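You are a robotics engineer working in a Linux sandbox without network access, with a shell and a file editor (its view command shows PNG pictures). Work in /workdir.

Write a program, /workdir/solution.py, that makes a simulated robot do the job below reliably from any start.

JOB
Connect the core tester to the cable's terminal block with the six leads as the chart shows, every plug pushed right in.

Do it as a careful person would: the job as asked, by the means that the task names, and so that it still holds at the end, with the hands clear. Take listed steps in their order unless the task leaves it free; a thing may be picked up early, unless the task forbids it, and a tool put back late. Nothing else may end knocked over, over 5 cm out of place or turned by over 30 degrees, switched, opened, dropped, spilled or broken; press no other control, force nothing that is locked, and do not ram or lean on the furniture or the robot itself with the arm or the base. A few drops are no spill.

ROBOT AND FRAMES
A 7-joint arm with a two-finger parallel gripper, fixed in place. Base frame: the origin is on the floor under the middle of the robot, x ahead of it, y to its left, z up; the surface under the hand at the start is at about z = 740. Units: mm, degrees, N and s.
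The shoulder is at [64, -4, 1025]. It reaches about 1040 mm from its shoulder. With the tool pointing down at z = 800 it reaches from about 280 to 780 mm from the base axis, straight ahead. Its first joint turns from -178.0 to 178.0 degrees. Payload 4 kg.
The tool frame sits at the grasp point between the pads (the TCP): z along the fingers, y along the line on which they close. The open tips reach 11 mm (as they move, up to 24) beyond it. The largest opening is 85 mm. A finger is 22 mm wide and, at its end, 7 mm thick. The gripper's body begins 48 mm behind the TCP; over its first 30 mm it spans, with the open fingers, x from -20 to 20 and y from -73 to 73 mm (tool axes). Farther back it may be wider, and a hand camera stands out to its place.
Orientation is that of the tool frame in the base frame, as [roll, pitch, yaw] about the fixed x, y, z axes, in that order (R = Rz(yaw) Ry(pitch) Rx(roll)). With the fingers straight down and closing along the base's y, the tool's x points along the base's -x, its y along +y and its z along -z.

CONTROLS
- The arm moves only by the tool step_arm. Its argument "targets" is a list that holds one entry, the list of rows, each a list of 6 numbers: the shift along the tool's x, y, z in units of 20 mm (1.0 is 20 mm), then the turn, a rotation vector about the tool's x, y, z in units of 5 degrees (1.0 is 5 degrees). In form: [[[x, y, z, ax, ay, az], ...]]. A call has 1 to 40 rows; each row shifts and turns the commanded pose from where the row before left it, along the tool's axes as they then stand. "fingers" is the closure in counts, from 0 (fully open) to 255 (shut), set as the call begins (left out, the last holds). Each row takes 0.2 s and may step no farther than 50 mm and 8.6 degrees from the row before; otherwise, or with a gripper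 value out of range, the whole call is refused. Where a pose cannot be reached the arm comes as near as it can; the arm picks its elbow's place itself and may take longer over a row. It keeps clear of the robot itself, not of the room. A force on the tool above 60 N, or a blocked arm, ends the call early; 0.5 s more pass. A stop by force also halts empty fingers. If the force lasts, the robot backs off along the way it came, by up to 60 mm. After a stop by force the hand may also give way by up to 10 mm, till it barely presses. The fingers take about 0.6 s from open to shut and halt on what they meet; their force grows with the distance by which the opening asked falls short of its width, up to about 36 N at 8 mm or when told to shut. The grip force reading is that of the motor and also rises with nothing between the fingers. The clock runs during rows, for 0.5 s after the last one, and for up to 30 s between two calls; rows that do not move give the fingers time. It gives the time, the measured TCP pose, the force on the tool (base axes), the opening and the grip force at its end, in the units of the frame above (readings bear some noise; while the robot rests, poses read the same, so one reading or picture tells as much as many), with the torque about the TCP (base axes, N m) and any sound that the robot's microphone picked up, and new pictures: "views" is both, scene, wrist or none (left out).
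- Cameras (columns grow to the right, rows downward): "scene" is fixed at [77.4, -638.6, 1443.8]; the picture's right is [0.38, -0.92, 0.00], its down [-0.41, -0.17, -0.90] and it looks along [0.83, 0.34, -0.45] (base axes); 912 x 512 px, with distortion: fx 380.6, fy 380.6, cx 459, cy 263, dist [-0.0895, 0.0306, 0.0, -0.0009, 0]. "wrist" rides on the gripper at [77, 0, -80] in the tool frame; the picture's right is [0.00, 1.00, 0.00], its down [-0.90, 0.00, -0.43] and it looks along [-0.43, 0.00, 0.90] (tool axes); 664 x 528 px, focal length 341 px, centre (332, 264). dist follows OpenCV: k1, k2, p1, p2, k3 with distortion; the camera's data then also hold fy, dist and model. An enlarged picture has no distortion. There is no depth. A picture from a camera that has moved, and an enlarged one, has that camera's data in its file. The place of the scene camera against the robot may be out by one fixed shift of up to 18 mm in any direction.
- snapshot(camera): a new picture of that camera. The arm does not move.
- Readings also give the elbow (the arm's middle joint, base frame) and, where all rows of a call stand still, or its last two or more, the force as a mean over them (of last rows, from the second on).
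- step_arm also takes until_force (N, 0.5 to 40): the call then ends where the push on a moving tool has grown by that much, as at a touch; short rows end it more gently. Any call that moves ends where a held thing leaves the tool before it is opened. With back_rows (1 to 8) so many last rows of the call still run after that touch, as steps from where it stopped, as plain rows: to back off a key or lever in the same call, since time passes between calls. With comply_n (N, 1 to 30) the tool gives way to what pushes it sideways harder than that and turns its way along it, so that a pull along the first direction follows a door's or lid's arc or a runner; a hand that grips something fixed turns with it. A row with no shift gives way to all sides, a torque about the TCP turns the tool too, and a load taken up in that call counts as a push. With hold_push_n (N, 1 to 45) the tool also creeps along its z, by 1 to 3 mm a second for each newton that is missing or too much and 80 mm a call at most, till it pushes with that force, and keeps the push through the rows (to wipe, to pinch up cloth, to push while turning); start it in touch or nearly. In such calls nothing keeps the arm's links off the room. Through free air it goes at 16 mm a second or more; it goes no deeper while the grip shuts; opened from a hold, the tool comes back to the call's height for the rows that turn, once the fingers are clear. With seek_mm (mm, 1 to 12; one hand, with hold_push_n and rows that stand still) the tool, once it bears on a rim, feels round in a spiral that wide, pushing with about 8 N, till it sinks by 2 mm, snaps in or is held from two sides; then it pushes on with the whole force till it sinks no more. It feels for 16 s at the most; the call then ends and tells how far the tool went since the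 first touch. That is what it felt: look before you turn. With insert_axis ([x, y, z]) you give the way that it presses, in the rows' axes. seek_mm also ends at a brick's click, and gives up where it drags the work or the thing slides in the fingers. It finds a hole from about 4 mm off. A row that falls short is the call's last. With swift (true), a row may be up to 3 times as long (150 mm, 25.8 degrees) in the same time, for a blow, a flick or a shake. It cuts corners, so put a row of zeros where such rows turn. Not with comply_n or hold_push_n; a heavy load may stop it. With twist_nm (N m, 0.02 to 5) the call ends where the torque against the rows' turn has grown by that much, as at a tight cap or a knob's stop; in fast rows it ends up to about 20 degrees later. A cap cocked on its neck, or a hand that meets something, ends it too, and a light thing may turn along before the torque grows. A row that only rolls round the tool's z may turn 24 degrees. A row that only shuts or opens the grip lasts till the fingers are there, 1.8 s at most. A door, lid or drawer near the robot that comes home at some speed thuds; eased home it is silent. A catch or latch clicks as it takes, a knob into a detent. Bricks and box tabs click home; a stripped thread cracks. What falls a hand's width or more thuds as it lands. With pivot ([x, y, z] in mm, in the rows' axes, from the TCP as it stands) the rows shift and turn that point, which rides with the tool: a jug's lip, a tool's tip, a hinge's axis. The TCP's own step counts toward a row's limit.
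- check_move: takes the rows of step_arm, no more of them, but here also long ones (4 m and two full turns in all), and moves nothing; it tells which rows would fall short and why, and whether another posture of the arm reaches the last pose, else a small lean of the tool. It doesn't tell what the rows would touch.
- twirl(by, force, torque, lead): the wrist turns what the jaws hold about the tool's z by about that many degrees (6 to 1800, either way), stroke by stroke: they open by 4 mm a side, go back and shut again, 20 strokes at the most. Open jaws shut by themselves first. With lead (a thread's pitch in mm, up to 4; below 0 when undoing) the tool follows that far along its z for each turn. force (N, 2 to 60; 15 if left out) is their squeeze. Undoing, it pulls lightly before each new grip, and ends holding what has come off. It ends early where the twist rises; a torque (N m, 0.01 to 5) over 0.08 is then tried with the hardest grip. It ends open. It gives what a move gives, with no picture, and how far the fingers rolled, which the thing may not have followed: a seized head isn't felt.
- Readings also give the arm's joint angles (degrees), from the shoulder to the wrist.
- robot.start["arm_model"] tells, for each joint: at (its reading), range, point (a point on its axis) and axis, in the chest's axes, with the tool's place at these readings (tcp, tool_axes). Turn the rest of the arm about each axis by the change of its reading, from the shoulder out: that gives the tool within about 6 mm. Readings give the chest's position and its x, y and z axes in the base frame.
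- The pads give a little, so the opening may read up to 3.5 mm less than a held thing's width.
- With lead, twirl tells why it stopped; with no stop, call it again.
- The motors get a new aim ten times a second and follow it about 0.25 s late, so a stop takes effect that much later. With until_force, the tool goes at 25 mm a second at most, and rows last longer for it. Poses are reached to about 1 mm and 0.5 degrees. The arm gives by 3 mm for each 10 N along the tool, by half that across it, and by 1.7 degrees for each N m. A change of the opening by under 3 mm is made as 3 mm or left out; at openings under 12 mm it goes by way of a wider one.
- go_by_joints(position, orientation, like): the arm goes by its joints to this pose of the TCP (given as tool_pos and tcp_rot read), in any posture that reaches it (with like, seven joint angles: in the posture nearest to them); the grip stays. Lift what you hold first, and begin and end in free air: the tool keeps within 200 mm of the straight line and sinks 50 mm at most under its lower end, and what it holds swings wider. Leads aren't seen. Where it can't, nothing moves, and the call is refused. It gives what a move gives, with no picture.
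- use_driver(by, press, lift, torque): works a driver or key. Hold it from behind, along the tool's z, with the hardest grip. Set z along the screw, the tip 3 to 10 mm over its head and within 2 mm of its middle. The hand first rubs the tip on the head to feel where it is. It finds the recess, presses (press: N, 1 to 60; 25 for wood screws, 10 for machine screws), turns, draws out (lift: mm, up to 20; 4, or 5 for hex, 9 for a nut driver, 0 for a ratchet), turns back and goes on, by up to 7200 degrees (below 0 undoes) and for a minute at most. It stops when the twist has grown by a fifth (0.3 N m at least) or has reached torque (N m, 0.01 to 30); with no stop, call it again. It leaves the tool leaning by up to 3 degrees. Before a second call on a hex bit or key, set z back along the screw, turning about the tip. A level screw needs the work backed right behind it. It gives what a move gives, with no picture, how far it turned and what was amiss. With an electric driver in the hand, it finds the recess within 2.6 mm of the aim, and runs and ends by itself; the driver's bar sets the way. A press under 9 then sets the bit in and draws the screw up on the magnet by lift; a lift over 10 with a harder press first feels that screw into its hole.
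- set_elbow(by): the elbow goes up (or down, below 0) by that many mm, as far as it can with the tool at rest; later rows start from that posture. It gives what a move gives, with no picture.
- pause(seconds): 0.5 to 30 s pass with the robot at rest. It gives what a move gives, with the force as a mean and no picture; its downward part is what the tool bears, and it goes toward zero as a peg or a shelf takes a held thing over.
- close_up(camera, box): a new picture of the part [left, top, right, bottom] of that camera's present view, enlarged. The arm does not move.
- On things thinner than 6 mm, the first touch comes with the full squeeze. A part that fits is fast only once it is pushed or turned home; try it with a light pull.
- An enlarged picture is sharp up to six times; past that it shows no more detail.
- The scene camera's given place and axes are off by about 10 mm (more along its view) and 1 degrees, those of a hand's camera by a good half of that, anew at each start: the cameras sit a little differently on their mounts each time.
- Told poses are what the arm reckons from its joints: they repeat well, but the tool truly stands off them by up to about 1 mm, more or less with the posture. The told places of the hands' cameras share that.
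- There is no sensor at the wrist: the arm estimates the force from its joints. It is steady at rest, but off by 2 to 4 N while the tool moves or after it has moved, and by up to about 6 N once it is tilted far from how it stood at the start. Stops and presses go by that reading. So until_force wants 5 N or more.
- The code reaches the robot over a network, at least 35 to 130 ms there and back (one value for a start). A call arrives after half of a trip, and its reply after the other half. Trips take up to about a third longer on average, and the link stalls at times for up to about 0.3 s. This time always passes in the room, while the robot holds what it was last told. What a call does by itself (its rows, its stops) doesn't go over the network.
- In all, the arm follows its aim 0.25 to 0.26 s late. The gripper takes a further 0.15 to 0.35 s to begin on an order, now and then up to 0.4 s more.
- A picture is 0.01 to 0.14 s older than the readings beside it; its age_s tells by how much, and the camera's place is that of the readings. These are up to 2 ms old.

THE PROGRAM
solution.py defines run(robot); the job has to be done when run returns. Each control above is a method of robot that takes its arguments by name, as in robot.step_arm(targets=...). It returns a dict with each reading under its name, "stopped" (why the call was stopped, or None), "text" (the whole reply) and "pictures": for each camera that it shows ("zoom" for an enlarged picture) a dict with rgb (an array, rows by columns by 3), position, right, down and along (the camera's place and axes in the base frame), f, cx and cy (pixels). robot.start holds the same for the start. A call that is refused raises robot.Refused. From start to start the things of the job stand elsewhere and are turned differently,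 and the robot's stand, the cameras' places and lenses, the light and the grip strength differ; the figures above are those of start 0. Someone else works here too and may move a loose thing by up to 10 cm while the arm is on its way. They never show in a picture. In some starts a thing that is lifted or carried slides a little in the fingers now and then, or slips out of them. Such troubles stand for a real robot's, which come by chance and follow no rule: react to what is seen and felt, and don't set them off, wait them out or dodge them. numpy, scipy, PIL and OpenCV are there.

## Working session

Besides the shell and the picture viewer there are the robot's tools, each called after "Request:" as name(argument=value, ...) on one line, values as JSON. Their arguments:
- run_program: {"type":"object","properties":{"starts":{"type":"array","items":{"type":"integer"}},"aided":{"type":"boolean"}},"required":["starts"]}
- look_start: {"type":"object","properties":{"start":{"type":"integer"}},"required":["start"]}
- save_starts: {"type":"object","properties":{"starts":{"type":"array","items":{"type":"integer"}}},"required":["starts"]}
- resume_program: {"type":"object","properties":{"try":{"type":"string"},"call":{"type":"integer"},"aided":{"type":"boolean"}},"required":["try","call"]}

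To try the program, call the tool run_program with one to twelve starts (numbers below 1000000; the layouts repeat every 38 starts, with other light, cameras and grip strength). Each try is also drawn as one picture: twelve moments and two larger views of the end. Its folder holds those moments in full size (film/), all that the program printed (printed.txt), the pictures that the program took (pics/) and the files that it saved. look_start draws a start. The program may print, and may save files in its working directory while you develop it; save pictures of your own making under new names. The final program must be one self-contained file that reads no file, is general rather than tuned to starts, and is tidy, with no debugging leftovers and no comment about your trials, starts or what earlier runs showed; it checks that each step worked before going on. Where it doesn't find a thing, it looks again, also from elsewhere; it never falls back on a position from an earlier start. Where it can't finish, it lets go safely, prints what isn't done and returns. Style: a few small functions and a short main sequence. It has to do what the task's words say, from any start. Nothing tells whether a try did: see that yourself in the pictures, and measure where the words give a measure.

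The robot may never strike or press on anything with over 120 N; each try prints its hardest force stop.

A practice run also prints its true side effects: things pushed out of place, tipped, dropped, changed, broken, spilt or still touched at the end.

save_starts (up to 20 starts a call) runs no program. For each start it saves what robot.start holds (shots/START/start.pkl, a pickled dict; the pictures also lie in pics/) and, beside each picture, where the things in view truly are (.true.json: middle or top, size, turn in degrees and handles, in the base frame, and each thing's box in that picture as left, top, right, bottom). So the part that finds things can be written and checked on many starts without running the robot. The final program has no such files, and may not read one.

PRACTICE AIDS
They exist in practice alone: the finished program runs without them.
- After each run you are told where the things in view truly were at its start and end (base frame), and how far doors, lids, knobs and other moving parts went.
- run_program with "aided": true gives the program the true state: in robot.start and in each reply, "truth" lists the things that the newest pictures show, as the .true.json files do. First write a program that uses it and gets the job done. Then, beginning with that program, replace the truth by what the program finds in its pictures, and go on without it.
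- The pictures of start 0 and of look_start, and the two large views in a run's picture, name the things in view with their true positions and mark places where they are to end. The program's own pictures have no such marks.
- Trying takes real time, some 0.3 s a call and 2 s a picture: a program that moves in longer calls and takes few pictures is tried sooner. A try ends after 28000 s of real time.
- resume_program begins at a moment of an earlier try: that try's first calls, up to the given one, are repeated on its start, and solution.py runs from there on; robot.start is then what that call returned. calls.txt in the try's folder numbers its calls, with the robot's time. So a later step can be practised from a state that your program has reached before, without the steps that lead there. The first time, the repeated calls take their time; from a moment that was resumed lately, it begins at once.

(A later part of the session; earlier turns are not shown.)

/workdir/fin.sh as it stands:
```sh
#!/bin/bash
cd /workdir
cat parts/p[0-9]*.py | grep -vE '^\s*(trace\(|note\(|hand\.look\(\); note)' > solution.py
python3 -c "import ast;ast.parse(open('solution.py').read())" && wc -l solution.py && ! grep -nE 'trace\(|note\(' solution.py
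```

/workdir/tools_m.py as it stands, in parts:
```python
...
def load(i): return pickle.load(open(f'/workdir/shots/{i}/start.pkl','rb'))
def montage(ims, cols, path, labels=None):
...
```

Request:
resume_program(try="017_start35", call=371)

```text
start 35: the program ran to its end; ended at 1164 s after 419 calls; force stops 0; side effects: none; picture: runs/018_start35/film.png
truly, at the start (base frame, mm): red lead middle [364.0, 537.0, 742.0]; red plug middle [509.0, 513.0, 747.0], turned -107.0 degrees; red plug middle [498.0, 477.0, 747.0], turned -107.0 degrees; yellow lead middle [525.0, -260.0, 743.0]; yellow plug middle [672.0, -246.0, 747.0], turned -92.0 degrees; yellow plug middle [670.0, -284.0, 747.0], turned -92.0 degrees; green lead middle [410.0, -42.0, 743.0]; green plug middle [553.0, -76.0, 747.0], turned -111.0 degrees; green plug middle [539.0, -111.0, 747.0], turned -111.0 degrees; blue lead middle [409.0, 605.0, 743.0]; blue plug middle [556.0, 614.0, 747.0], turned -94.0 degrees; blue plug middle [553.0, 576.0, 747.0], turned -94.0 degrees; white lead middle [485.0, -131.0, 743.0]; white plug middle [630.0, -152.0, 747.0], turned -106.0 degrees; white plug middle [620.0, -189.0, 747.0], turned -106.0 degrees; orange lead middle [411.0, 291.0, 743.0]
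truly, at the end (base frame, mm): red lead middle [491.0, 215.0, 761.0]; red plug middle [600.0, 86.0, 785.0], turned -90.0 degrees; red plug middle [600.0, 345.0, 785.0], turned -90.0 degrees; yellow lead middle [474.0, 212.0, 764.0]; yellow plug middle [600.0, 119.0, 785.0], turned -90.0 degrees; yellow plug middle [600.0, 312.0, 785.0], turned -89.0 degrees; green lead middle [503.0, 131.0, 764.0]; green plug middle [600.0, -13.0, 785.0], turned -90.0 degrees; green plug middle [600.0, 280.0, 785.0], turned -90.0 degrees; blue lead middle [482.0, 133.0, 763.0]; blue plug middle [600.0, 20.0, 785.0], turned -90.0 degrees; blue plug middle [600.0, 246.0, 785.0], turned -90.0 degrees; white lead middle [491.0, 82.0, 763.0]; white plug middle [600.0, -46.0, 785.0], turned -90.0 degrees; white plug middle [600.0, 213.0, 785.0], turned -90.0 degrees; orange lead middle [462.0, 118.0, 756.0]
real 782
```

```bash
cd /workdir; python3 sm.py '018_*'; cat runs/018_start35/printed.txt; grep -vE '^\s+#' runs/018_start35/trace.txt | cut -c1-120 | awk '!/sees \[\]/' | head -70; grep -c 'sees' runs/018_start35/trace.txt
```

```text
35 (L35)  Ty Ty Ty NOTOWy NOTOWy NOTOWy NOTOWy Ty NOTOWy NOTOWy NOTOWy NOTOWy NOTOWy NOTOWy Ty stop#296 Ty stop#310 Ty RECHECK PRESS stop#407 RECHECK
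real 782
   sees [('yellow', -11.0, 115.0, -13, 0.5)]
next yellow [-11. 115.   6.] -13 t 616.3
tow yellow [-11. 115.   6.] by [-122.  101.   25.] to [-255.  110.   33.] lands [-160.  169.    2.] 
   sees [('yellow', -5.0, 162.0, 0, 0.51)]
next yellow [ -5. 162.   7.] 0 t 661.3
tow yellow [ -5. 162.   7.] by [-77. 168.  27.] to [-225.  215.   35.] lands [-153.  209.    2.] 
   sees [('yellow', -11.0, 114.0, -12, 0.52)]
next yellow [-11. 114.   7.] -12 t 723.6
tow yellow [-11. 114.   7.] by [-85. 126.  27.] to [-225.  200.   35.] lands [-151.  188.    2.] 
   sees [('yellow', -21.0, 118.0, 168, 0.54)]
next yellow [-21. 118.   7.] 168 t 783.0
   sees [('yellow', -8.0, 168.0, 0, 0.52)]
   sees [('yellow', -20.0, 184.0, -178, 0.56)]
no tow for yellow
next yellow [-20. 184.   7.] -178 t 799.9
   sees [('yellow', -6.0, 158.0, 1, 0.5)]
   sees [('yellow', -21.0, 166.0, 180, 0.51)]
   sees [('yellow', -16.0, 131.0, 178, 0.54)]
   sees [('yellow', -7.0, 158.0, 0, 0.54)]
   sees [('yellow', -3.0, 157.0, 1, 0.52)]
no tow for yellow
next yellow [-16. 131.   7.] 178 t 818.9
no tow for yellow
next yellow [-16. 131.   7.] 178 t 832.2
   sees [('yellow', -10.0, 166.0, 1, 0.51)]
   sees [('yellow', -8.0, 167.0, 0, 0.58)]
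no tow for yellow
next yellow [ -8. 167.   7.] 0 t 846.4
tow yellow [ -8. 167.   7.] by [-196.   92.   25.] to [-210.   35.   33.] lands [-146.  227.    2.] 
   sees [('yellow', -12.0, 158.0, -180, 0.51)]
next yellow [-12. 158.   7.] -180 t 877.2
   sees [('yellow', -21.0, 142.0, 179, 0.55)]
   sees [('yellow', -9.0, 162.0, 0, 0.55)]
   sees [('yellow', -8.0, 161.0, 0, 0.58)]
no tow for yellow
next yellow [-21. 142.   8.] 179 t 895.9
   sees [('yellow', -4.0, 164.0, 0, 0.52)]
no tow for yellow
next yellow [-21. 142.   8.] 179 t 909.2
no tow for yellow
next yellow [-21. 142.   8.] 179 t 922.5
no tow for yellow
next yellow [-21. 142.   8.] 179 t 936.7
   sees [('yellow', -16.0, 164.0, 180, 0.52)]
posture [-27.6, 27.3, -83.0, 106.3, -141.1, -60.8, -41.3] 952.2 None
no tow for yellow
next yellow [-16. 164.   7.] 180 t 956.7
   sees [('yellow', -6.0, 160.0, 1, 0.53)]
   sees [('yellow', -8.0, 161.0, -1, 0.58)]
   sees [('yellow', -3.0, 160.0, 1, 0.53)]
no tow for yellow
next yellow [ -3. 160.   7.] 1 t 970.3
tow yellow [ -3. 160.   7.] by [-125.   97.   25.] to [-180.  110.   33.] lands [-150.  244.    2.] 
   sees [('yellow', -6.0, 164.0, -1, 0.57)]
next yellow [ -6. 164.   7.] -1 t 998.0
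tow yellow [ -6. 164.   7.] by [-87. 127.  27.] to [-240.  155.   35.] lands [-159.  191.    2.] 
   sees [('yellow', -14.0, 117.0, 0, 0.57)]
next yellow [-14. 117.   6.] 0 t 1055.4
tow yellow [-14. 117.   6.] by [-84. 119.  27.] to [-225.  185.   35.] lands [-154.  183.    2.] 
   seat [-10.1  -0.4   0.2] 0.81
RECHECK yellow 0
   seat [-10.6   0.1   0.1] 0.89
PRESS yellow
   push 15.9 6.2 -1.0 3.0 -0.2
   push 16.0 11.9 -2.0 3.0 -0.1
   push 16.5 17.7 -3.0 4.0 -0.4
   push 17.0 21.5 -4.0 4.0 -0.1
   push 17.3 27.6 -4.0 4.0 -0.6
   push 17.4 31.3 -4.0 3.0 -0.5
   push 17.4 37.4 -6.0 3.0 -0.4
152
```

```bash
cd /workdir; ./fin.sh; sed -n '/^def press_shoulder/,$p' solution.py; grep -nE 'open\(|pickle|truth|print' solution.py; md5sum solution.py; cp solution.py old/final_a.py
```

```text
1312 solution.py
def press_shoulder(hand, bench, plug, socket):
    """Take an entered plug by its sleeve, where it cannot slide, and push it home. Whether it snapped."""
    axes = tool_axes(socket.heading, 15.0)
    pose = Pose(plug.point(SHOULDER_AT - 1.5) - 2.5 * UP - axes @ [-11, 0, finger_reach(8)], socket.heading, 15.0)
    travel(hand, bench, pose.shifted(45 * UP), 20.0)
    come_down(hand, pose, 20.0)
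    snapped = push_home(hand, Hold(plug, hand.measured.shifted(1.5 * ahead(socket.heading))), socket)
    let_go(hand, 22.0)
    return snapped


def make_sure(hand, bench, colour, end, snapped):
    """Look at a socket from just above, press its plug again while it is not right in, and note the result."""
    socket = bench.socket(colour, end)
    bench.plugged.discard((colour, end))
    bench.proud.discard((colour, end))
    for presses in range(3):
        view = hand.look_at(socket.point(np.array([-55.0, 0.0])))
        plug = seen_in_socket(view, socket, colour)
        if plug is None and (sight_hole(view, socket) or (presses and not snapped)):
            return False
        if (snapped or presses) and not (plug and stands_out(plug, socket)):
            break
        if presses < 2:
            plug = plug or Plug(colour, socket.point(-BODY_FRONT - 6), socket.heading)
            snapped = press_shoulder(hand, bench, plug, socket) or snapped
    else:
        bench.proud.add((colour, end))
    bench.plugged.add((colour, end))
    return True


def end_for(bench, plug):
    """A lead's first plug goes to the farther box only where that will not drag its twin along."""
    ends = sorted(bench.open_ends(plug.colour), key=lambda end: np.linalg.norm(bench.panels[end].at - plug.at))
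    twin = twin_of(bench, plug) or plug
    span = np.linalg.norm(bench.socket(plug.colour, ends[-1]).at - twin.at)
    return ends[-1] if span < 375 and bench.frame.local(twin.at)[0] < -40 else ends[0]


def connect(hand, bench, hold):
    """Carry the held plug to its socket and push it in."""
    colour, end = hold.plug.colour, end_for(bench, hold.plug)
    socket = bench.socket(colour, end)
    entered = carry(hand, bench, hold.pose_for(socket, -STAND_OFF))
    if entered:
        hold, entered = enter(hand, hold, socket)
    if not entered:
        set_down(hand, bench, hold)
        return False
    snapped = push_home(hand, hold, socket)
    let_go(hand, 22.0)
    if not make_sure(hand, bench, colour, end, snapped):
        expect(bench, hold.plug, hand.at)
        return False
    return True


def check_all(hand, bench):
    """Look over both rows of sockets, and from close by at each one that is in doubt."""
    for end, panel in enumerate(bench.panels):
        travel(hand, bench, Pose(panel.point(-45, 0, 110), panel.heading, 10.0), 30.0)
        view = hand.look()
        for colour in COLOURS:
            socket = bench.socket(colour, end)
            plug = (colour, end) in bench.plugged - bench.proud and seen_in_socket(view, socket, colour)
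            if not plug or stands_out(plug, socket):
                travel(hand, bench, Pose(socket.point(-35, 0, 60), socket.heading, 15.0), 22.0)
                make_sure(hand, bench, colour, end, snapped=(colour, end) in bench.plugged)


# ---------------------------------------------------------------- the job

def deal_with(hand, bench, plug):
    """Plug it in; a plug that the hand cannot take is towed clear instead."""
    if bench.failures_near(plug) >= 2 or not plan_grasp(bench, plug):
        tow(hand, bench, plug)
    elif (hold := pick_up(hand, bench, plug)) and connect(hand, bench, hold):
        bench.tries.clear()
        return
    bench.failures.append((plug.colour, plug.at))
    bench.tries[plug.colour] += 1


def wire_up(hand, bench):
    """Find the leads, plug in one end after the other and check them all."""
    for spot in SURVEY_SPOTS:
        inspect(hand, bench, bench.frame.point(*spot))
    for _ in range(3):
        while not bench.complete and len(bench.failures) < 50 and (plug := next_plug(hand, bench)):
            deal_with(hand, bench, plug)
        check_all(hand, bench)
        if bench.complete:
            return
    raise GiveUp("not every plug could be found and plugged in")


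def withdraw(hand):
    """Lay down whatever is still held and lift the hand clear."""
    hand.adopt_reading()
    if 0.8 < hand.width < 16:
        hand.move(hand.pose.shifted((BENCH + 30 - hand.at[2]) * UP), speed=25, until_force=8)
        let_go(hand, 24.0)
    hand.move(raised(hand.pose, TRAVEL_Z + 40))


def report(done):
    for colour, (number, terminal) in CHART.items():
        for end, place in enumerate((f"socket {number} of the tester", f"terminal {terminal}")):
            if (colour, end) not in done:
                print(f"Not done: the {colour} lead is not right in {place}.")


def run(robot):
    hand, bench = Hand(robot), None
    try:
        bench = Bench(*find_panels(hand))
        wire_up(hand, bench)
    except (GiveUp, robot.Refused) as reason:
        print("Stopped:", reason)
    withdraw(hand)
    report(bench.plugged - bench.proud if bench else set())
1301:                print(f"Not done: the {colour} lead is not right in {place}.")
1310:        print("Stopped:", reason)
89b89c5c23b415631308aaca27dc3bb3  solution.py
```

Request:
run_program(starts=[86,87,88,89,3801,7604,11405,15207,19008,22809,26614,30415])

```text
start 86: the program ran to its end; ended at 562 s after 365 calls; force stops 0; side effects: none; picture: runs/019_start86/film.png
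truly, at the start (base frame, mm): red lead middle [144.0, 654.0, 743.0]; red plug middle [246.0, 760.0, 747.0], turned -51.0 degrees; red plug middle [269.0, 730.0, 747.0], turned -51.0 degrees; yellow lead middle [592.0, 21.0, 743.0]; yellow plug middle [709.0, 111.0, 747.0], turned -60.0 degrees; yellow plug middle [728.0, 78.0, 747.0], turned -60.0 degrees; green lead middle [465.0, 70.0, 743.0]; green plug middle [546.0, 192.0, 747.0], turned -41.0 degrees; green plug middle [575.0, 167.0, 747.0], turned -41.0 degrees; blue lead middle [-27.0, 721.0, 743.0]; blue plug middle [103.0, 790.0, 747.0], turned -70.0 degrees; blue plug middle [116.0, 755.0, 747.0], turned -70.0 degrees; white lead middle [614.0, 150.0, 743.0]; white plug middle [730.0, 242.0, 747.0], turned -73.0 degrees; white plug middle [741.0, 206.0, 747.0], turned -73.0 degrees; orange lead middle [142.0, 439.0, 743.0]
truly, at the end (base frame, mm): red lead middle [298.0, 395.0, 761.0]; red plug middle [469.0, 380.0, 785.0], turned -45.0 degrees; red plug middle [286.0, 563.0, 785.0], turned -45.0 degrees; yellow lead middle [287.0, 387.0, 765.0]; yellow plug middle [446.0, 403.0, 785.0], turned -45.0 degrees; yellow plug middle [309.0, 539.0, 785.0], turned -45.0 degrees; green lead middle [364.0, 383.0, 763.0]; green plug middle [539.0, 310.0, 785.0], turned -45.0 degrees; green plug middle [332.0, 516.0, 785.0], turned -45.0 degrees; blue lead middle [351.0, 329.0, 766.0]; blue plug middle [516.0, 333.0, 785.0], turned -45.0 degrees; blue plug middle [356.0, 493.0, 785.0], turned -45.0 degrees; white lead middle [392.0, 302.0, 764.0]; white plug middle [562.0, 286.0, 785.0], turned -45.0 degrees; white plug middle [379.0, 469.0, 785.0], turned -45.0 degrees; orange lead middle [354.0, 308.0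, 757.0]

start 87: the program ran to its end; ended at 567 s after 382 calls; force stops 0; side effects: none; picture: runs/019_start87/film.png
truly, at the start (base frame, mm): red lead middle [136.0, 473.0, 743.0]; red plug middle [208.0, 601.0, 747.0], turned -37.0 degrees; red plug middle [239.0, 578.0, 747.0], turned -37.0 degrees; yellow lead middle [622.0, 67.0, 743.0]; yellow plug middle [689.0, 198.0, 747.0], turned -35.0 degrees; yellow plug middle [720.0, 176.0, 747.0], turned -35.0 degrees; green lead middle [375.0, 234.0, 743.0]; green plug middle [512.0, 288.0, 747.0], turned -76.0 degrees; green plug middle [521.0, 251.0, 747.0], turned -76.0 degrees; blue lead middle [149.0, 723.0, 743.0]; blue plug middle [265.0, 809.0, 747.0], turned -53.0 degrees; blue plug middle [287.0, 778.0, 747.0], turned -53.0 degrees; white lead middle [565.0, 252.0, 743.0]; white plug middle [676.0, 351.0, 747.0], turned -69.0 degrees; white plug middle [689.0, 315.0, 747.0], turned -69.0 degrees; orange lead middle [105.0, 628.0, 743.0]
truly, at the end (base frame, mm): red lead middle [288.0, 452.0, 759.0]; red plug middle [286.0, 633.0, 785.0], turned -45.0 degrees; red plug middle [469.0, 450.0, 785.0], turned -45.0 degrees; yellow lead middle [290.0, 454.0, 764.0]; yellow plug middle [446.0, 474.0, 785.0], turned -45.0 degrees; yellow plug middle [309.0, 610.0, 785.0], turned -45.0 degrees; green lead middle [368.0, 415.0, 764.0]; green plug middle [539.0, 380.0, 785.0], turned -45.0 degrees; green plug middle [333.0, 587.0, 785.0], turned -45.0 degrees; blue lead middle [351.0, 400.0, 763.0]; blue plug middle [516.0, 404.0, 785.0], turned -45.0 degrees; blue plug middle [356.0, 563.0, 785.0], turned -45.0 degrees; white lead middle [394.0, 370.0, 769.0]; white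 plug middle [379.0, 540.0, 785.0], turned 135.0 degrees; white plug middle [562.0, 357.0, 785.0], turned 135.0 degrees; orange lead middle [352.0, 379.0, 760.0]

start 88: the program ran to its end; ended at 574 s after 388 calls; force stops 0; side effects: none; picture: runs/019_start88/film.png
truly, at the start (base frame, mm): red lead middle [337.0, 343.0, 743.0]; red plug middle [483.0, 360.0, 747.0], turned -91.0 degrees; red plug middle [483.0, 322.0, 747.0], turned -91.0 degrees; yellow lead middle [534.0, -370.0, 745.0]; yellow plug middle [646.0, -275.0, 747.0], turned -83.0 degrees; yellow plug middle [651.0, -313.0, 747.0], turned -83.0 degrees; green lead middle [325.0, -249.0, 743.0]; green plug middle [468.0, -215.0, 747.0], turned -84.0 degrees; green plug middle [472.0, -253.0, 747.0], turned -84.0 degrees; blue lead middle [444.0, 430.0, 743.0]; blue plug middle [587.0, 462.0, 747.0], turned -85.0 degrees; blue plug middle [591.0, 424.0, 747.0], turned -85.0 degrees; white lead middle [426.0, -384.0, 743.0]; white plug middle [558.0, -320.0, 747.0], turned -72.0 degrees; white plug middle [570.0, -357.0, 747.0], turned -72.0 degrees; orange lead middle [483.0, 343.0, 743.0]
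truly, at the end (base frame, mm): red lead middle [440.0, 115.0, 766.0]; red plug middle [550.0, -14.0, 785.0], turned -90.0 degrees; red plug middle [550.0, 245.0, 785.0], turned -90.0 degrees; yellow lead middle [435.0, 102.0, 760.0]; yellow plug middle [550.0, 19.0, 785.0], turned -90.0 degrees; yellow plug middle [550.0, 212.0, 785.0], turned -90.0 degrees; green lead middle [453.0, 34.0, 760.0]; green plug middle [550.0, -112.0, 785.0], turned -90.0 degrees; green plug middle [550.0, 179.0, 785.0], turned -90.0 degrees; blue lead middle [433.0, 33.0, 762.0]; blue plug middle [550.0, -80.0, 785.0], turned -90.0 degrees; blue plug middle [550.0, 146.0, 785.0], turned -90.0 degrees; white lead middle [442.0, -16.0, 762.0]; white plug middle [550.0, -146.0, 785.0], turned -90.0 degrees; white plug middle [550.0, 113.0, 785.0], turned -90.0 degrees; orange lead middle [421.0, 17.0, 765.0]

start 89: the program ran to its end; ended at 713 s after 470 calls; force stops 0; side effects: none; picture: runs/019_start89/film.png
truly, at the start (base frame, mm): red lead middle [589.0, 499.0, 747.0]; red plug middle [735.0, 489.0, 747.0], turned -103.0 degrees; red plug middle [726.0, 452.0, 747.0], turned -103.0 degrees; yellow lead middle [623.0, -270.0, 743.0]; yellow plug middle [734.0, -174.0, 747.0], turned -59.0 degrees; yellow plug middle [755.0, -205.0, 747.0], turned -56.0 degrees; green lead middle [389.0, -48.0, 742.0]; green plug middle [533.0, -78.0, 747.0], turned -109.0 degrees; green plug middle [521.0, -113.0, 747.0], turned -109.0 degrees; blue lead middle [471.0, 451.0, 743.0]; blue plug middle [579.0, 550.0, 747.0], turned -55.0 degrees; blue plug middle [601.0, 519.0, 747.0], turned -55.0 degrees; white lead middle [616.0, -212.0, 744.0]; white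 plug middle [750.0, -268.0, 747.0], turned -122.0 degrees; white plug middle [732.0, -305.0, 747.0], turned -123.0 degrees; orange lead middle [449.0, 292.0, 743.0]
truly, at the end (base frame, mm): red lead middle [547.0, 166.0, 763.0]; red plug middle [650.0, 36.0, 785.0], turned -90.0 degrees; red plug middle [650.0, 295.0, 785.0], turned -90.0 degrees; yellow lead middle [526.0, 126.0, 776.0]; yellow plug middle [650.0, 69.0, 785.0], turned -90.0 degrees; yellow plug middle [650.0, 262.0, 785.0], turned -90.0 degrees; green lead middle [531.0, 87.0, 760.0]; green plug middle [650.0, 229.0, 785.0], turned -90.0 degrees; green plug middle [650.0, -63.0, 785.0], turned -90.0 degrees; blue lead middle [532.0, 89.0, 764.0]; blue plug middle [650.0, -30.0, 785.0], turned -90.0 degrees; blue plug middle [650.0, 196.0, 785.0], turned -90.0 degrees; white lead middle [547.0, 26.0, 770.0]; white plug middle [650.0, -96.0, 785.0], turned -90.0 degrees; white plug middle [650.0, 163.0, 785.0], turned -90.0 degrees; orange lead middle [518.0, 74.0, 764.0]

start 3801: the program ran to its end; ended at 577 s after 376 calls; force stops 0; side effects: none; picture: runs/019_start3801/film.png
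truly, at the start (base frame, mm): red lead middle [89.0, 588.0, 743.0]; red plug middle [191.0, 693.0, 747.0], turned -52.0 degrees; red plug middle [215.0, 663.0, 747.0], turned -52.0 degrees; yellow lead middle [780.0, 194.0, 743.0]; yellow plug middle [789.0, 340.0, 747.0], turned -11.0 degrees; yellow plug middle [827.0, 333.0, 747.0], turned -11.0 degrees; green lead middle [518.0, 201.0, 745.0]; green plug middle [586.0, 333.0, 746.0], turned -35.0 degrees; green plug middle [617.0, 308.0, 746.0], turned -40.0 degrees; blue lead middle [123.0, 703.0, 743.0]; blue plug middle [241.0, 791.0, 747.0], turned -61.0 degrees; blue plug middle [260.0, 758.0, 747.0], turned -61.0 degrees; white lead middle [565.0, 183.0, 744.0]; white plug middle [699.0, 236.0, 747.0], turned -71.0 degrees; white plug middle [712.0, 202.0, 747.0], turned -76.0 degrees; orange lead middle [212.0, 422.0, 742.0]
truly, at the end (base frame, mm): red lead middle [372.0, 465.0, 762.0]; red plug middle [540.0, 450.0, 785.0], turned -46.0 degrees; red plug middle [357.0, 633.0, 785.0], turned -45.0 degrees; yellow lead middle [381.0, 432.0, 780.0]; yellow plug middle [516.0, 474.0, 785.0], turned -45.0 degrees; yellow plug middle [380.0, 610.0, 785.0], turned -45.0 degrees; green lead middle [434.0, 410.0, 764.0]; green plug middle [403.0, 587.0, 785.0], turned -45.0 degrees; green plug middle [610.0, 380.0, 785.0], turned 135.0 degrees; blue lead middle [422.0, 402.0, 768.0]; blue plug middle [586.0, 404.0, 785.0], turned -45.0 degrees; blue plug middle [427.0, 563.0, 785.0], turned -45.0 degrees; white lead middle [466.0, 379.0, 769.0]; white plug middle [450.0, 540.0, 785.0], turned -45.0 degrees; white plug middle [633.0, 357.0, 785.0], turned 135.0 degrees; orange lead middle [413.0, 383.0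, 754.0]

start 7604: the program ran to its end; ended at 578 s after 383 calls; force stops 0; side effects: none; picture: runs/019_start7604/film.png
truly, at the start (base frame, mm): red lead middle [154.0, 688.0, 743.0]; red plug middle [230.0, 815.0, 747.0], turned -59.0 degrees; red plug middle [249.0, 783.0, 747.0], turned -59.0 degrees; yellow lead middle [682.0, 159.0, 743.0]; yellow plug middle [752.0, 290.0, 747.0], turned -47.0 degrees; yellow plug middle [778.0, 262.0, 747.0], turned -47.0 degrees; green lead middle [463.0, 132.0, 743.0]; green plug middle [523.0, 266.0, 747.0], turned -32.0 degrees; green plug middle [556.0, 246.0, 747.0], turned -32.0 degrees; blue lead middle [39.0, 644.0, 743.0]; blue plug middle [133.0, 757.0, 747.0], turned -47.0 degrees; blue plug middle [159.0, 729.0, 747.0], turned -47.0 degrees; white lead middle [552.0, 17.0, 742.0]; white plug middle [604.0, 155.0, 747.0], turned -28.0 degrees; white plug middle [637.0, 137.0, 747.0], turned -28.0 degrees; orange lead middle [137.0, 529.0, 743.0]
truly, at the end (base frame, mm): red lead middle [342.0, 434.0, 766.0]; red plug middle [504.0, 415.0, 785.0], turned -45.0 degrees; red plug middle [321.0, 598.0, 785.0], turned -45.0 degrees; yellow lead middle [354.0, 395.0, 767.0]; yellow plug middle [481.0, 438.0, 785.0], turned -45.0 degrees; yellow plug middle [345.0, 574.0, 785.0], turned -44.0 degrees; green lead middle [382.0, 371.0, 759.0]; green plug middle [368.0, 551.0, 785.0], turned -45.0 degrees; green plug middle [574.0, 345.0, 785.0], turned -45.0 degrees; blue lead middle [371.0, 366.0, 776.0]; blue plug middle [551.0, 368.0, 785.0], turned -45.0 degrees; blue plug middle [391.0, 528.0, 785.0], turned -45.0 degrees; white lead middle [431.0, 340.0, 766.0]; white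 plug middle [598.0, 322.0, 785.0], turned -45.0 degrees; white plug middle [414.0, 505.0, 785.0], turned -45.0 degrees; orange lead middle [386.0, 346.0, 759.0]

start 11405: the program ran to its end; ended at 639 s after 409 calls; force stops 0; side effects: none; picture: runs/019_start11405/film.png
truly, at the start (base frame, mm): red lead middle [529.0, 394.0, 743.0]; red plug middle [668.0, 413.0, 747.0], turned -76.0 degrees; red plug middle [677.0, 376.0, 747.0], turned -76.0 degrees; yellow lead middle [382.0, -363.0, 743.0]; yellow plug middle [523.0, -322.0, 747.0], turned -81.0 degrees; yellow plug middle [529.0, -359.0, 747.0], turned -81.0 degrees; green lead middle [360.0, -72.0, 743.0]; green plug middle [505.0, -43.0, 747.0], turned -86.0 degrees; green plug middle [507.0, -81.0, 747.0], turned -86.0 degrees; blue lead middle [375.0, 536.0, 743.0]; blue plug middle [519.0, 568.0, 747.0], turned -85.0 degrees; blue plug middle [522.0, 531.0, 747.0], turned -85.0 degrees; white lead middle [514.0, -305.0, 743.0]; white plug middle [637.0, -277.0, 747.0], turned -54.0 degrees; white plug middle [659.0, -308.0, 747.0], turned -54.0 degrees; orange lead middle [350.0, 264.0, 743.0]
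truly, at the end (base frame, mm): red lead middle [423.0, 172.0, 761.0]; red plug middle [550.0, 295.0, 785.0], turned -90.0 degrees; red plug middle [550.0, 36.0, 785.0], turned -90.0 degrees; yellow lead middle [414.0, 164.0, 762.0]; yellow plug middle [550.0, 262.0, 785.0], turned -90.0 degrees; yellow plug middle [550.0, 69.0, 785.0], turned -90.0 degrees; green lead middle [429.0, 84.0, 761.0]; green plug middle [550.0, 229.0, 785.0], turned -90.0 degrees; green plug middle [550.0, -63.0, 785.0], turned -90.0 degrees; blue lead middle [432.0, 85.0, 763.0]; blue plug middle [550.0, -30.0, 785.0], turned -90.0 degrees; blue plug middle [550.0, 196.0, 785.0], turned -90.0 degrees; white lead middle [443.0, 34.0, 766.0]; white plug middle [550.0, -96.0, 785.0], turned -90.0 degrees; white plug middle [550.0, 163.0, 785.0], turned -90.0 degrees; orange lead middle [418.0, 66.0, 760.0]

start 15207: the program ran to its end; ended at 608 s after 392 calls; force stops 0; side effects: none; picture: runs/019_start15207/film.png
truly, at the start (base frame, mm): red lead middle [129.0, 534.0, 743.0]; red plug middle [207.0, 659.0, 747.0], turned -39.0 degrees; red plug middle [237.0, 635.0, 747.0], turned -39.0 degrees; yellow lead middle [659.0, 244.0, 743.0]; yellow plug middle [801.0, 283.0, 747.0], turned -82.0 degrees; yellow plug middle [806.0, 245.0, 747.0], turned -82.0 degrees; green lead middle [565.0, 36.0, 743.0]; green plug middle [598.0, 180.0, 747.0], turned -20.0 degrees; green plug middle [633.0, 167.0, 747.0], turned -20.0 degrees; blue lead middle [116.0, 664.0, 743.0]; blue plug middle [209.0, 777.0, 747.0], turned -47.0 degrees; blue plug middle [235.0, 749.0, 747.0], turned -47.0 degrees; white lead middle [699.0, 52.0, 743.0]; white plug middle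 [736.0, 194.0, 747.0], turned -22.0 degrees; white plug middle [772.0, 180.0, 747.0], turned -22.0 degrees; orange lead middle [258.0, 492.0, 743.0]
truly, at the end (base frame, mm): red lead middle [373.0, 395.0, 760.0]; red plug middle [540.0, 379.0, 785.0], turned -45.0 degrees; red plug middle [357.0, 562.0, 785.0], turned -45.0 degrees; yellow lead middle [352.0, 374.0, 761.0]; yellow plug middle [380.0, 539.0, 785.0], turned -45.0 degrees; yellow plug middle [517.0, 403.0, 785.0], turned -45.0 degrees; green lead middle [438.0, 345.0, 761.0]; green plug middle [610.0, 309.0, 785.0], turned -45.0 degrees; green plug middle [403.0, 516.0, 785.0], turned -45.0 degrees; blue lead middle [424.0, 329.0, 764.0]; blue plug middle [586.0, 333.0, 785.0], turned -45.0 degrees; blue plug middle [427.0, 492.0, 785.0], turned -45.0 degrees; white lead middle [465.0, 301.0, 762.0]; white plug middle [633.0, 286.0, 785.0], turned -45.0 degrees; white plug middle [450.0, 469.0, 785.0], turned -45.0 degrees; orange lead middle [423.0, 309.0, 762.0]

start 19008: the program ran to its end; ended at 636 s after 412 calls; force stops 0; side effects: none; picture: runs/019_start19008/film.png
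truly, at the start (base frame, mm): red lead middle [539.0, 527.0, 743.0]; red plug middle [686.0, 502.0, 747.0], turned -121.0 degrees; red plug middle [666.0, 470.0, 747.0], turned -121.0 degrees; yellow lead middle [570.0, -243.0, 743.0]; yellow plug middle [684.0, -174.0, 747.0], turned -111.0 degrees; yellow plug middle [671.0, -209.0, 747.0], turned -111.0 degrees; green lead middle [362.0, -122.0, 743.0]; green plug middle [506.0, -92.0, 747.0], turned -86.0 degrees; green plug middle [509.0, -130.0, 747.0], turned -86.0 degrees; blue lead middle [431.0, 598.0, 743.0]; blue plug middle [577.0, 583.0, 747.0], turned -103.0 degrees; blue plug middle [569.0, 546.0, 747.0], turned -103.0 degrees; white lead middle [470.0, -377.0, 743.0]; white plug middle [582.0, -281.0, 747.0], turned -57.0 degrees; white plug middle [602.0, -313.0, 747.0], turned -57.0 degrees; orange lead middle [351.0, 299.0, 743.0]
truly, at the end (base frame, mm): red lead middle [443.0, 166.0, 765.0]; red plug middle [550.0, 36.0, 785.0], turned -90.0 degrees; red plug middle [550.0, 295.0, 785.0], turned -90.0 degrees; yellow lead middle [436.0, 122.0, 764.0]; yellow plug middle [550.0, 262.0, 785.0], turned -90.0 degrees; yellow plug middle [550.0, 69.0, 785.0], turned -90.0 degrees; green lead middle [430.0, 83.0, 759.0]; green plug middle [550.0, 229.0, 785.0], turned -90.0 degrees; green plug middle [550.0, -63.0, 785.0], turned -90.0 degrees; blue lead middle [430.0, 84.0, 769.0]; blue plug middle [550.0, -30.0, 785.0], turned -90.0 degrees; blue plug middle [550.0, 196.0, 785.0], turned -90.0 degrees; white lead middle [439.0, 32.0, 764.0]; white plug middle [550.0, -96.0, 785.0], turned -90.0 degrees; white plug middle [550.0, 163.0, 785.0], turned -90.0 degrees; orange lead middle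 [418.0, 69.0, 759.0]

start 22809: the program ran to its end; ended at 632 s after 419 calls; force stops 0; side effects: none; picture: runs/019_start22809/film.png
truly, at the start (base frame, mm): red lead middle [94.0, 637.0, 743.0]; red plug middle [210.0, 727.0, 747.0], turned -58.0 degrees; red plug middle [230.0, 694.0, 747.0], turned -55.0 degrees; yellow lead middle [685.0, 96.0, 743.0]; yellow plug middle [753.0, 226.0, 747.0], turned -35.0 degrees; yellow plug middle [784.0, 205.0, 747.0], turned -35.0 degrees; green lead middle [398.0, 63.0, 740.0]; green plug middle [466.0, 196.0, 747.0], turned -32.0 degrees; green plug middle [482.0, 179.0, 746.0], turned -30.0 degrees; blue lead middle [63.0, 578.0, 744.0]; blue plug middle [58.0, 724.0, 747.0], turned -9.0 degrees; blue plug middle [117.0, 719.0, 747.0], turned -13.0 degrees; white lead middle [541.0, 113.0, 743.0]; white plug middle [665.0, 190.0, 747.0], turned -68.0 degrees; white plug middle [683.0, 155.0, 747.0], turned -68.0 degrees; orange lead middle [59.0, 474.0, 744.0]
truly, at the end (base frame, mm): red lead middle [312.0, 394.0, 769.0]; red plug middle [286.0, 562.0, 785.0], turned 136.0 degrees; red plug middle [469.0, 380.0, 785.0], turned 135.0 degrees; yellow lead middle [292.0, 385.0, 770.0]; yellow plug middle [309.0, 539.0, 785.0], turned -45.0 degrees; yellow plug middle [446.0, 403.0, 785.0], turned -45.0 degrees; green lead middle [349.0, 332.0, 759.0]; green plug middle [333.0, 516.0, 785.0], turned -45.0 degrees; green plug middle [539.0, 310.0, 785.0], turned -45.0 degrees; blue lead middle [352.0, 342.0, 762.0]; blue plug middle [516.0, 333.0, 785.0], turned -45.0 degrees; blue plug middle [356.0, 493.0, 785.0], turned -45.0 degrees; white lead middle [394.0, 301.0,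 760.0]; white plug middle [562.0, 286.0, 785.0], turned -45.0 degrees; white plug middle [379.0, 469.0, 785.0], turned -45.0 degrees; orange lead middle [348.0, 312.0, 760.0]

start 26614: the program ran to its end; ended at 555 s after 365 calls; force stops 0; side effects: none; picture: runs/019_start26614/film.png
truly, at the start (base frame, mm): red lead middle [129.0, 590.0, 743.0]; red plug middle [199.0, 719.0, 747.0], turned -36.0 degrees; red plug middle [230.0, 697.0, 747.0], turned -36.0 degrees; yellow lead middle [650.0, -47.0, 743.0]; yellow plug middle [665.0, 100.0, 747.0], turned -13.0 degrees; yellow plug middle [702.0, 91.0, 747.0], turned -13.0 degrees; green lead middle [492.0, 112.0, 743.0]; green plug middle [523.0, 256.0, 747.0], turned -20.0 degrees; green plug middle [559.0, 243.0, 747.0], turned -20.0 degrees; blue lead middle [102.0, 741.0, 743.0]; blue plug middle [181.0, 865.0, 747.0], turned -40.0 degrees; blue plug middle [210.0, 841.0, 747.0], turned -40.0 degrees; white lead middle [647.0, 176.0, 743.0]; white plug middle [690.0, 314.0, 747.0], turned -19.0 degrees; white plug middle [726.0, 301.0, 747.0], turned -19.0 degrees; orange lead middle [206.0, 381.0, 742.0]
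truly, at the end (base frame, mm): red lead middle [337.0, 429.0, 763.0]; red plug middle [504.0, 415.0, 785.0], turned -45.0 degrees; red plug middle [321.0, 598.0, 785.0], turned -45.0 degrees; yellow lead middle [325.0, 421.0, 764.0]; yellow plug middle [481.0, 438.0, 785.0], turned -45.0 degrees; yellow plug middle [345.0, 575.0, 785.0], turned -45.0 degrees; green lead middle [386.0, 363.0, 761.0]; green plug middle [368.0, 551.0, 785.0], turned -45.0 degrees; green plug middle [574.0, 345.0, 785.0], turned -45.0 degrees; blue lead middle [385.0, 365.0, 767.0]; blue plug middle [551.0, 368.0, 785.0], turned -45.0 degrees; blue plug middle [391.0, 528.0, 785.0], turned -45.0 degrees; white lead middle [430.0, 334.0, 763.0]; white plug middle [598.0, 322.0, 785.0], turned -45.0 degrees; white plug middle [415.0, 505.0, 785.0], turned -45.0 degrees; orange lead middle [383.0, 339.0, 757.0]

start 30415: the program ran to its end; ended at 817 s after 469 calls; force stops 0; side effects: none; picture: runs/019_start30415/film.png
truly, at the start (base frame, mm): red lead middle [147.0, 606.0, 744.0]; red plug middle [241.0, 717.0, 746.0], turned -44.0 degrees; red plug middle [267.0, 691.0, 746.0], turned -47.0 degrees; yellow lead middle [626.0, 91.0, 745.0]; yellow plug middle [739.0, 183.0, 747.0], turned 129.0 degrees; yellow plug middle [762.0, 139.0, 747.0], turned 107.0 degrees; green lead middle [541.0, 282.0, 743.0]; green plug middle [664.0, 365.0, 747.0], turned -71.0 degrees; green plug middle [677.0, 329.0, 747.0], turned -71.0 degrees; blue lead middle [128.0, 656.0, 744.0]; blue plug middle [192.0, 792.0, 747.0], turned -31.0 degrees; blue plug middle [216.0, 769.0, 747.0], turned -29.0 degrees; white lead middle [590.0, 171.0, 743.0]; white plug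 middle [694.0, 277.0, 747.0], turned -50.0 degrees; white plug middle [713.0, 246.0, 747.0], turned -56.0 degrees; orange lead middle [57.0, 516.0, 743.0]
truly, at the end (base frame, mm): red lead middle [269.0, 435.0, 768.0]; red plug middle [434.0, 415.0, 785.0], turned -45.0 degrees; red plug middle [251.0, 598.0, 785.0], turned -45.0 degrees; yellow lead middle [256.0, 423.0, 770.0]; yellow plug middle [410.0, 438.0, 785.0], turned 135.0 degrees; yellow plug middle [274.0, 575.0, 785.0], turned 135.0 degrees; green lead middle [335.0, 388.0, 776.0]; green plug middle [504.0, 345.0, 785.0], turned 135.0 degrees; green plug middle [297.0, 551.0, 785.0], turned 135.0 degrees; blue lead middle [309.0, 373.0, 762.0]; blue plug middle [480.0, 368.0, 785.0], turned -45.0 degrees; blue plug middle [321.0, 528.0, 785.0], turned -45.0 degrees; white lead middle [357.0, 338.0, 762.0]; white plug middle [527.0, 321.0, 785.0], turned -45.0 degrees; white plug middle [344.0, 504.0, 785.0], turned -45.0 degrees; orange lead middle [320.0, 343.0, 757.0]
```

```bash
cd /workdir; md5sum solution.py; wc -c runs/019_*/printed.txt | tail -13; ls runs/019_start86 runs/019_start86/film; ls runs/019_start86/pics | tail -8; ls runs/019_start86/pics | wc -l; head -3 runs/019_start86/calls.txt; cat tools_m.py
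```

```text
89b89c5c23b415631308aaca27dc3bb3  solution.py
0 runs/019_start11405/printed.txt
0 runs/019_start15207/printed.txt
0 runs/019_start19008/printed.txt
0 runs/019_start22809/printed.txt
0 runs/019_start26614/printed.txt
0 runs/019_start30415/printed.txt
0 runs/019_start3801/printed.txt
0 runs/019_start7604/printed.txt
0 runs/019_start86/printed.txt
0 runs/019_start87/printed.txt
0 runs/019_start88/printed.txt
0 runs/019_start89/printed.txt
0 total
runs/019_start86:
calls.txt
film
film.png
pics
printed.txt
solution.py

runs/019_start86/film:
00_0s.png
01_32s.png
02_61s.png
03_84s.png
04_115s.png
05_145s.png
06_195s.png
07_243s.png
08_301s.png
09_376s.png
10_467s.png
11_562s.png
388_zoom.json
388_zoom.png
403_zoom.json
403_zoom.png
406_wrist.json
406_wrist.png
408_wrist.json
408_wrist.png
138
1 13.8 s go_by_joints
2 14.8 s step_arm
3 14.9 s snapshot
import cv2, numpy as np, pickle
def load(i): return pickle.load(open(f'/workdir/shots/{i}/start.pkl','rb'))
def montage(ims, cols, path, labels=None):
    h=max(i.shape[0] for i in ims); w=max(i.shape[1] for i in ims)
    rows=(len(ims)+cols-1)//cols
    M=np.zeros((rows*h,cols*w,3),np.uint8)
    for k,im in enumerate(ims):
        im=np.ascontiguousarray(im).copy()
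        if im.ndim==2: im=cv2.cvtColor(im,cv2.COLOR_GRAY2RGB)
        if labels is not None: cv2.putText(im,str(labels[k]),(3,16),0,0.55,(255,0,255),2)
        M[k//cols*h:k//cols*h+im.shape[0],k%cols*w:k%cols*w+im.shape[1]]=im
    cv2.imwrite(path,M[:,:,::-1])
```

```bash
cd /workdir; cat > endpics.py <<'E'
# the last two wrist pictures (both rows of sockets) and the chart of each try in a batch
import sys,glob,cv2,numpy as np
from tools_m import montage
ims=[];lab=[];ch=[];cl=[]
for d in sorted(glob.glob('runs/'+sys.argv[1]),key=lambda d:int(d.split('start')[1])):
    s=d.split('start')[1]
    for p in sorted(glob.glob(d+'/pics/*_wrist.png'),key=lambda p:int(p.split('/')[-1].split('_')[0]))[-2:]:
        ims.append(cv2.resize(cv2.imread(p)[40:290,90:570,::-1],(432,225),interpolation=cv2.INTER_AREA)); lab.append(s)
    f=sorted(glob.glob(d+'/film/*.png'))[0]; im=cv2.imread(f)[:,:,::-1]
    ch.append(im); cl.append(s)
montage(ims,4,'tmp/m.png',lab)
print(ch[0].shape)
E
python3 endpics.py '019_*'; ls runs/019_start86/pics | head -4; cat runs/019_start86/pics/408_wrist.json | head -c 600
```

```text
(400, 640, 3)
000_scene.json
000_scene.png
000_wrist.json
000_wrist.png
{"position": [415.4, 254.8, 960.8], "right": [-0.7079, 0.7063, -0.0024], "down": [0.5728, 0.576, 0.583], "along": [0.4132, 0.4113, -0.8125], "f": 341.4, "cx": 332.0, "cy": 264.0, "age_s": 0.034}
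```

View /workdir/tmp/m.png

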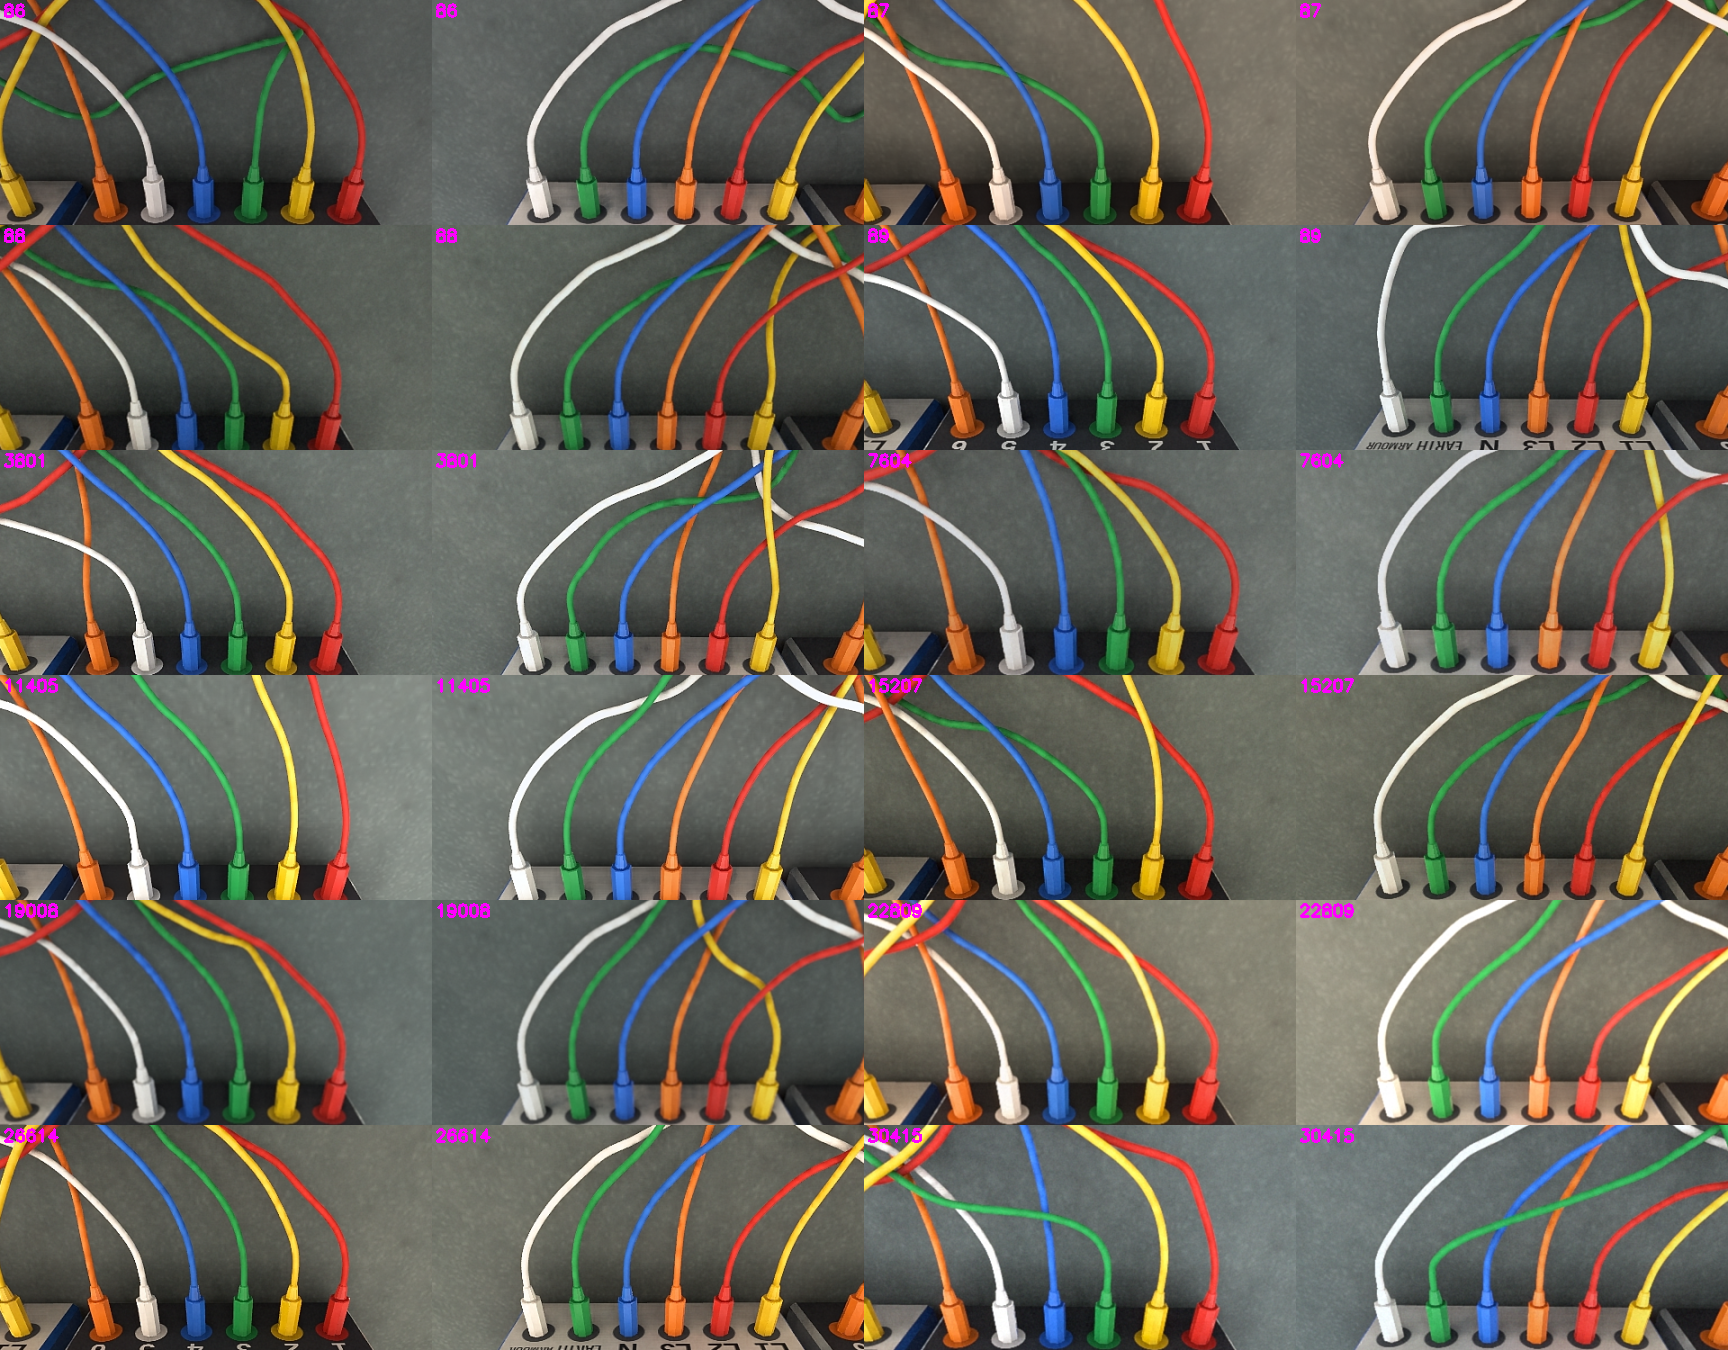

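```bash
cd /workdir; cat > retries.py <<'E'
# from a try's pictures: close looks at a plug that led to no socket (slip or failed grasp), and extra looks at a socket
import sys,glob,json
for d in sorted(glob.glob('runs/'+sys.argv[1]),key=lambda d:int(d.split('start')[1])):
    P=sorted((int(p.split('/')[-1].split('_')[0]),p.split('_')[-1][:-5],json.load(open(p))) for p in glob.glob(d+'/pics/*.json') if 'scene' not in p)
    calls=[l.split() for l in open(d+'/calls.txt')]
    first=next(k for k,p in enumerate(P) if p[1]=='zoom')
    out=[]
    for k,(n,kind,j) in enumerate(P):
        if kind=='wrist' and k>=first-1 and 870<j['position'][2]<915:
            z=0
            while k+1+z<len(P) and P[k+1+z][1]=='zoom': z+=1
            out.append(z)
    print(d.split('start')[1],out)
E
python3 retries.py '017_*'; echo; python3 retries.py '019_*'; python3 - <<'E'
import glob,cv2,json,numpy as np,re
from tools_m import montage
ims=[];lab=[]
for d in sorted(glob.glob('runs/019_*'),key=lambda d:int(d.split('start')[1])):
    j=json.load(open(d+'/pics/000_scene.json')); im=cv2.imread(d+'/pics/000_scene.png')[:,:,::-1]
    W=sorted(glob.glob(d+'/pics/*_wrist.json'),key=lambda p:int(p.split('/')[-1].split('_')[0]))
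    w=json.load(open(W[-2])); f=np.array(w['along'])*[1,1,0]; f/=np.linalg.norm(f); l=np.array([-f[1],f[0],0])
    c=np.array(w['position'])*[1,1,0]+f*330+l*60+[0,0,950]
    q=(c-j['position'])@np.column_stack([j['right'],j['down'],j['along']]); x,y=(q[:2]/q[2]*j['f']+[j['cx'],j['cy']]).astype(int)
    im=np.pad(im,((200,200),(200,200),(0,0)))[y+200-100:y+200+100,x+200-110:x+200+110]
    ims.append(cv2.resize(im,(385,350),interpolation=cv2.INTER_CUBIC)); lab.append(d.split('start')[1])
montage(ims,4,'tmp/m.png',lab)
E
```

```text
31 [2, 2, 2, 2, 2, 4, 2, 2, 2, 4, 2, 2]
32 [2, 2, 2, 2, 2, 6, 2, 2, 2, 2, 2, 2, 2]
33 [2, 2, 2, 2, 2, 2, 0, 2, 2, 2, 2, 2, 2]
35 [2, 2, 2, 2, 2, 2, 2, 2, 2, 2, 2, 2]
36 [2, 2, 2, 2, 2, 2, 2, 2, 2, 0, 2, 2, 2]
37 [2, 2, 2, 2, 2, 2, 2, 2, 2, 2, 2, 2]
38 [2, 2, 2, 2, 2, 2, 2, 2, 2, 2, 2, 2]
63 [2, 2, 2, 2, 2, 2, 2, 2, 2, 0, 2, 2, 2]
66 [2, 2, 0, 2, 0, 4, 2, 2, 2, 2, 2, 2, 2, 2]
78 [2, 2, 2, 1, 2, 2, 2, 2, 2, 2, 2, 2, 2]
79 [2, 2, 2, 2, 2, 2, 2, 2, 2, 4, 2, 2]
82 [2, 2, 2, 2, 2, 2, 2, 2, 2, 2, 2, 2]

86 [2, 2, 2, 2, 2, 2, 2, 2, 2, 2, 2, 2]
87 [2, 2, 2, 2, 2, 2, 2, 2, 2, 2, 2, 2]
88 [2, 2, 2, 2, 2, 2, 2, 0, 2, 2, 0, 2, 2, 4]
89 [2, 6, 2, 2, 2, 6, 2, 2, 2, 2, 4, 2, 2, 2]
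3801 [2, 2, 2, 2, 2, 2, 2, 2, 2, 2, 2, 2]
7604 [2, 2, 2, 2, 2, 2, 2, 2, 2, 2, 2, 2]
11405 [2, 2, 2, 2, 2, 2, 2, 2, 2, 2, 2, 2]
15207 [2, 2, 2, 2, 2, 2, 2, 2, 2, 2, 2, 2]
19008 [2, 2, 2, 2, 2, 2, 4, 2, 2, 2, 2, 2]
22809 [2, 3, 2, 2, 2, 0, 2, 2, 2, 2, 2, 2, 0, 2, 2]
26614 [2, 2, 2, 2, 2, 2, 2, 2, 2, 2, 2, 2]
30415 [2, 2, 2, 2, 2, 2, 2, 2, 2, 2, 2, 2]
```

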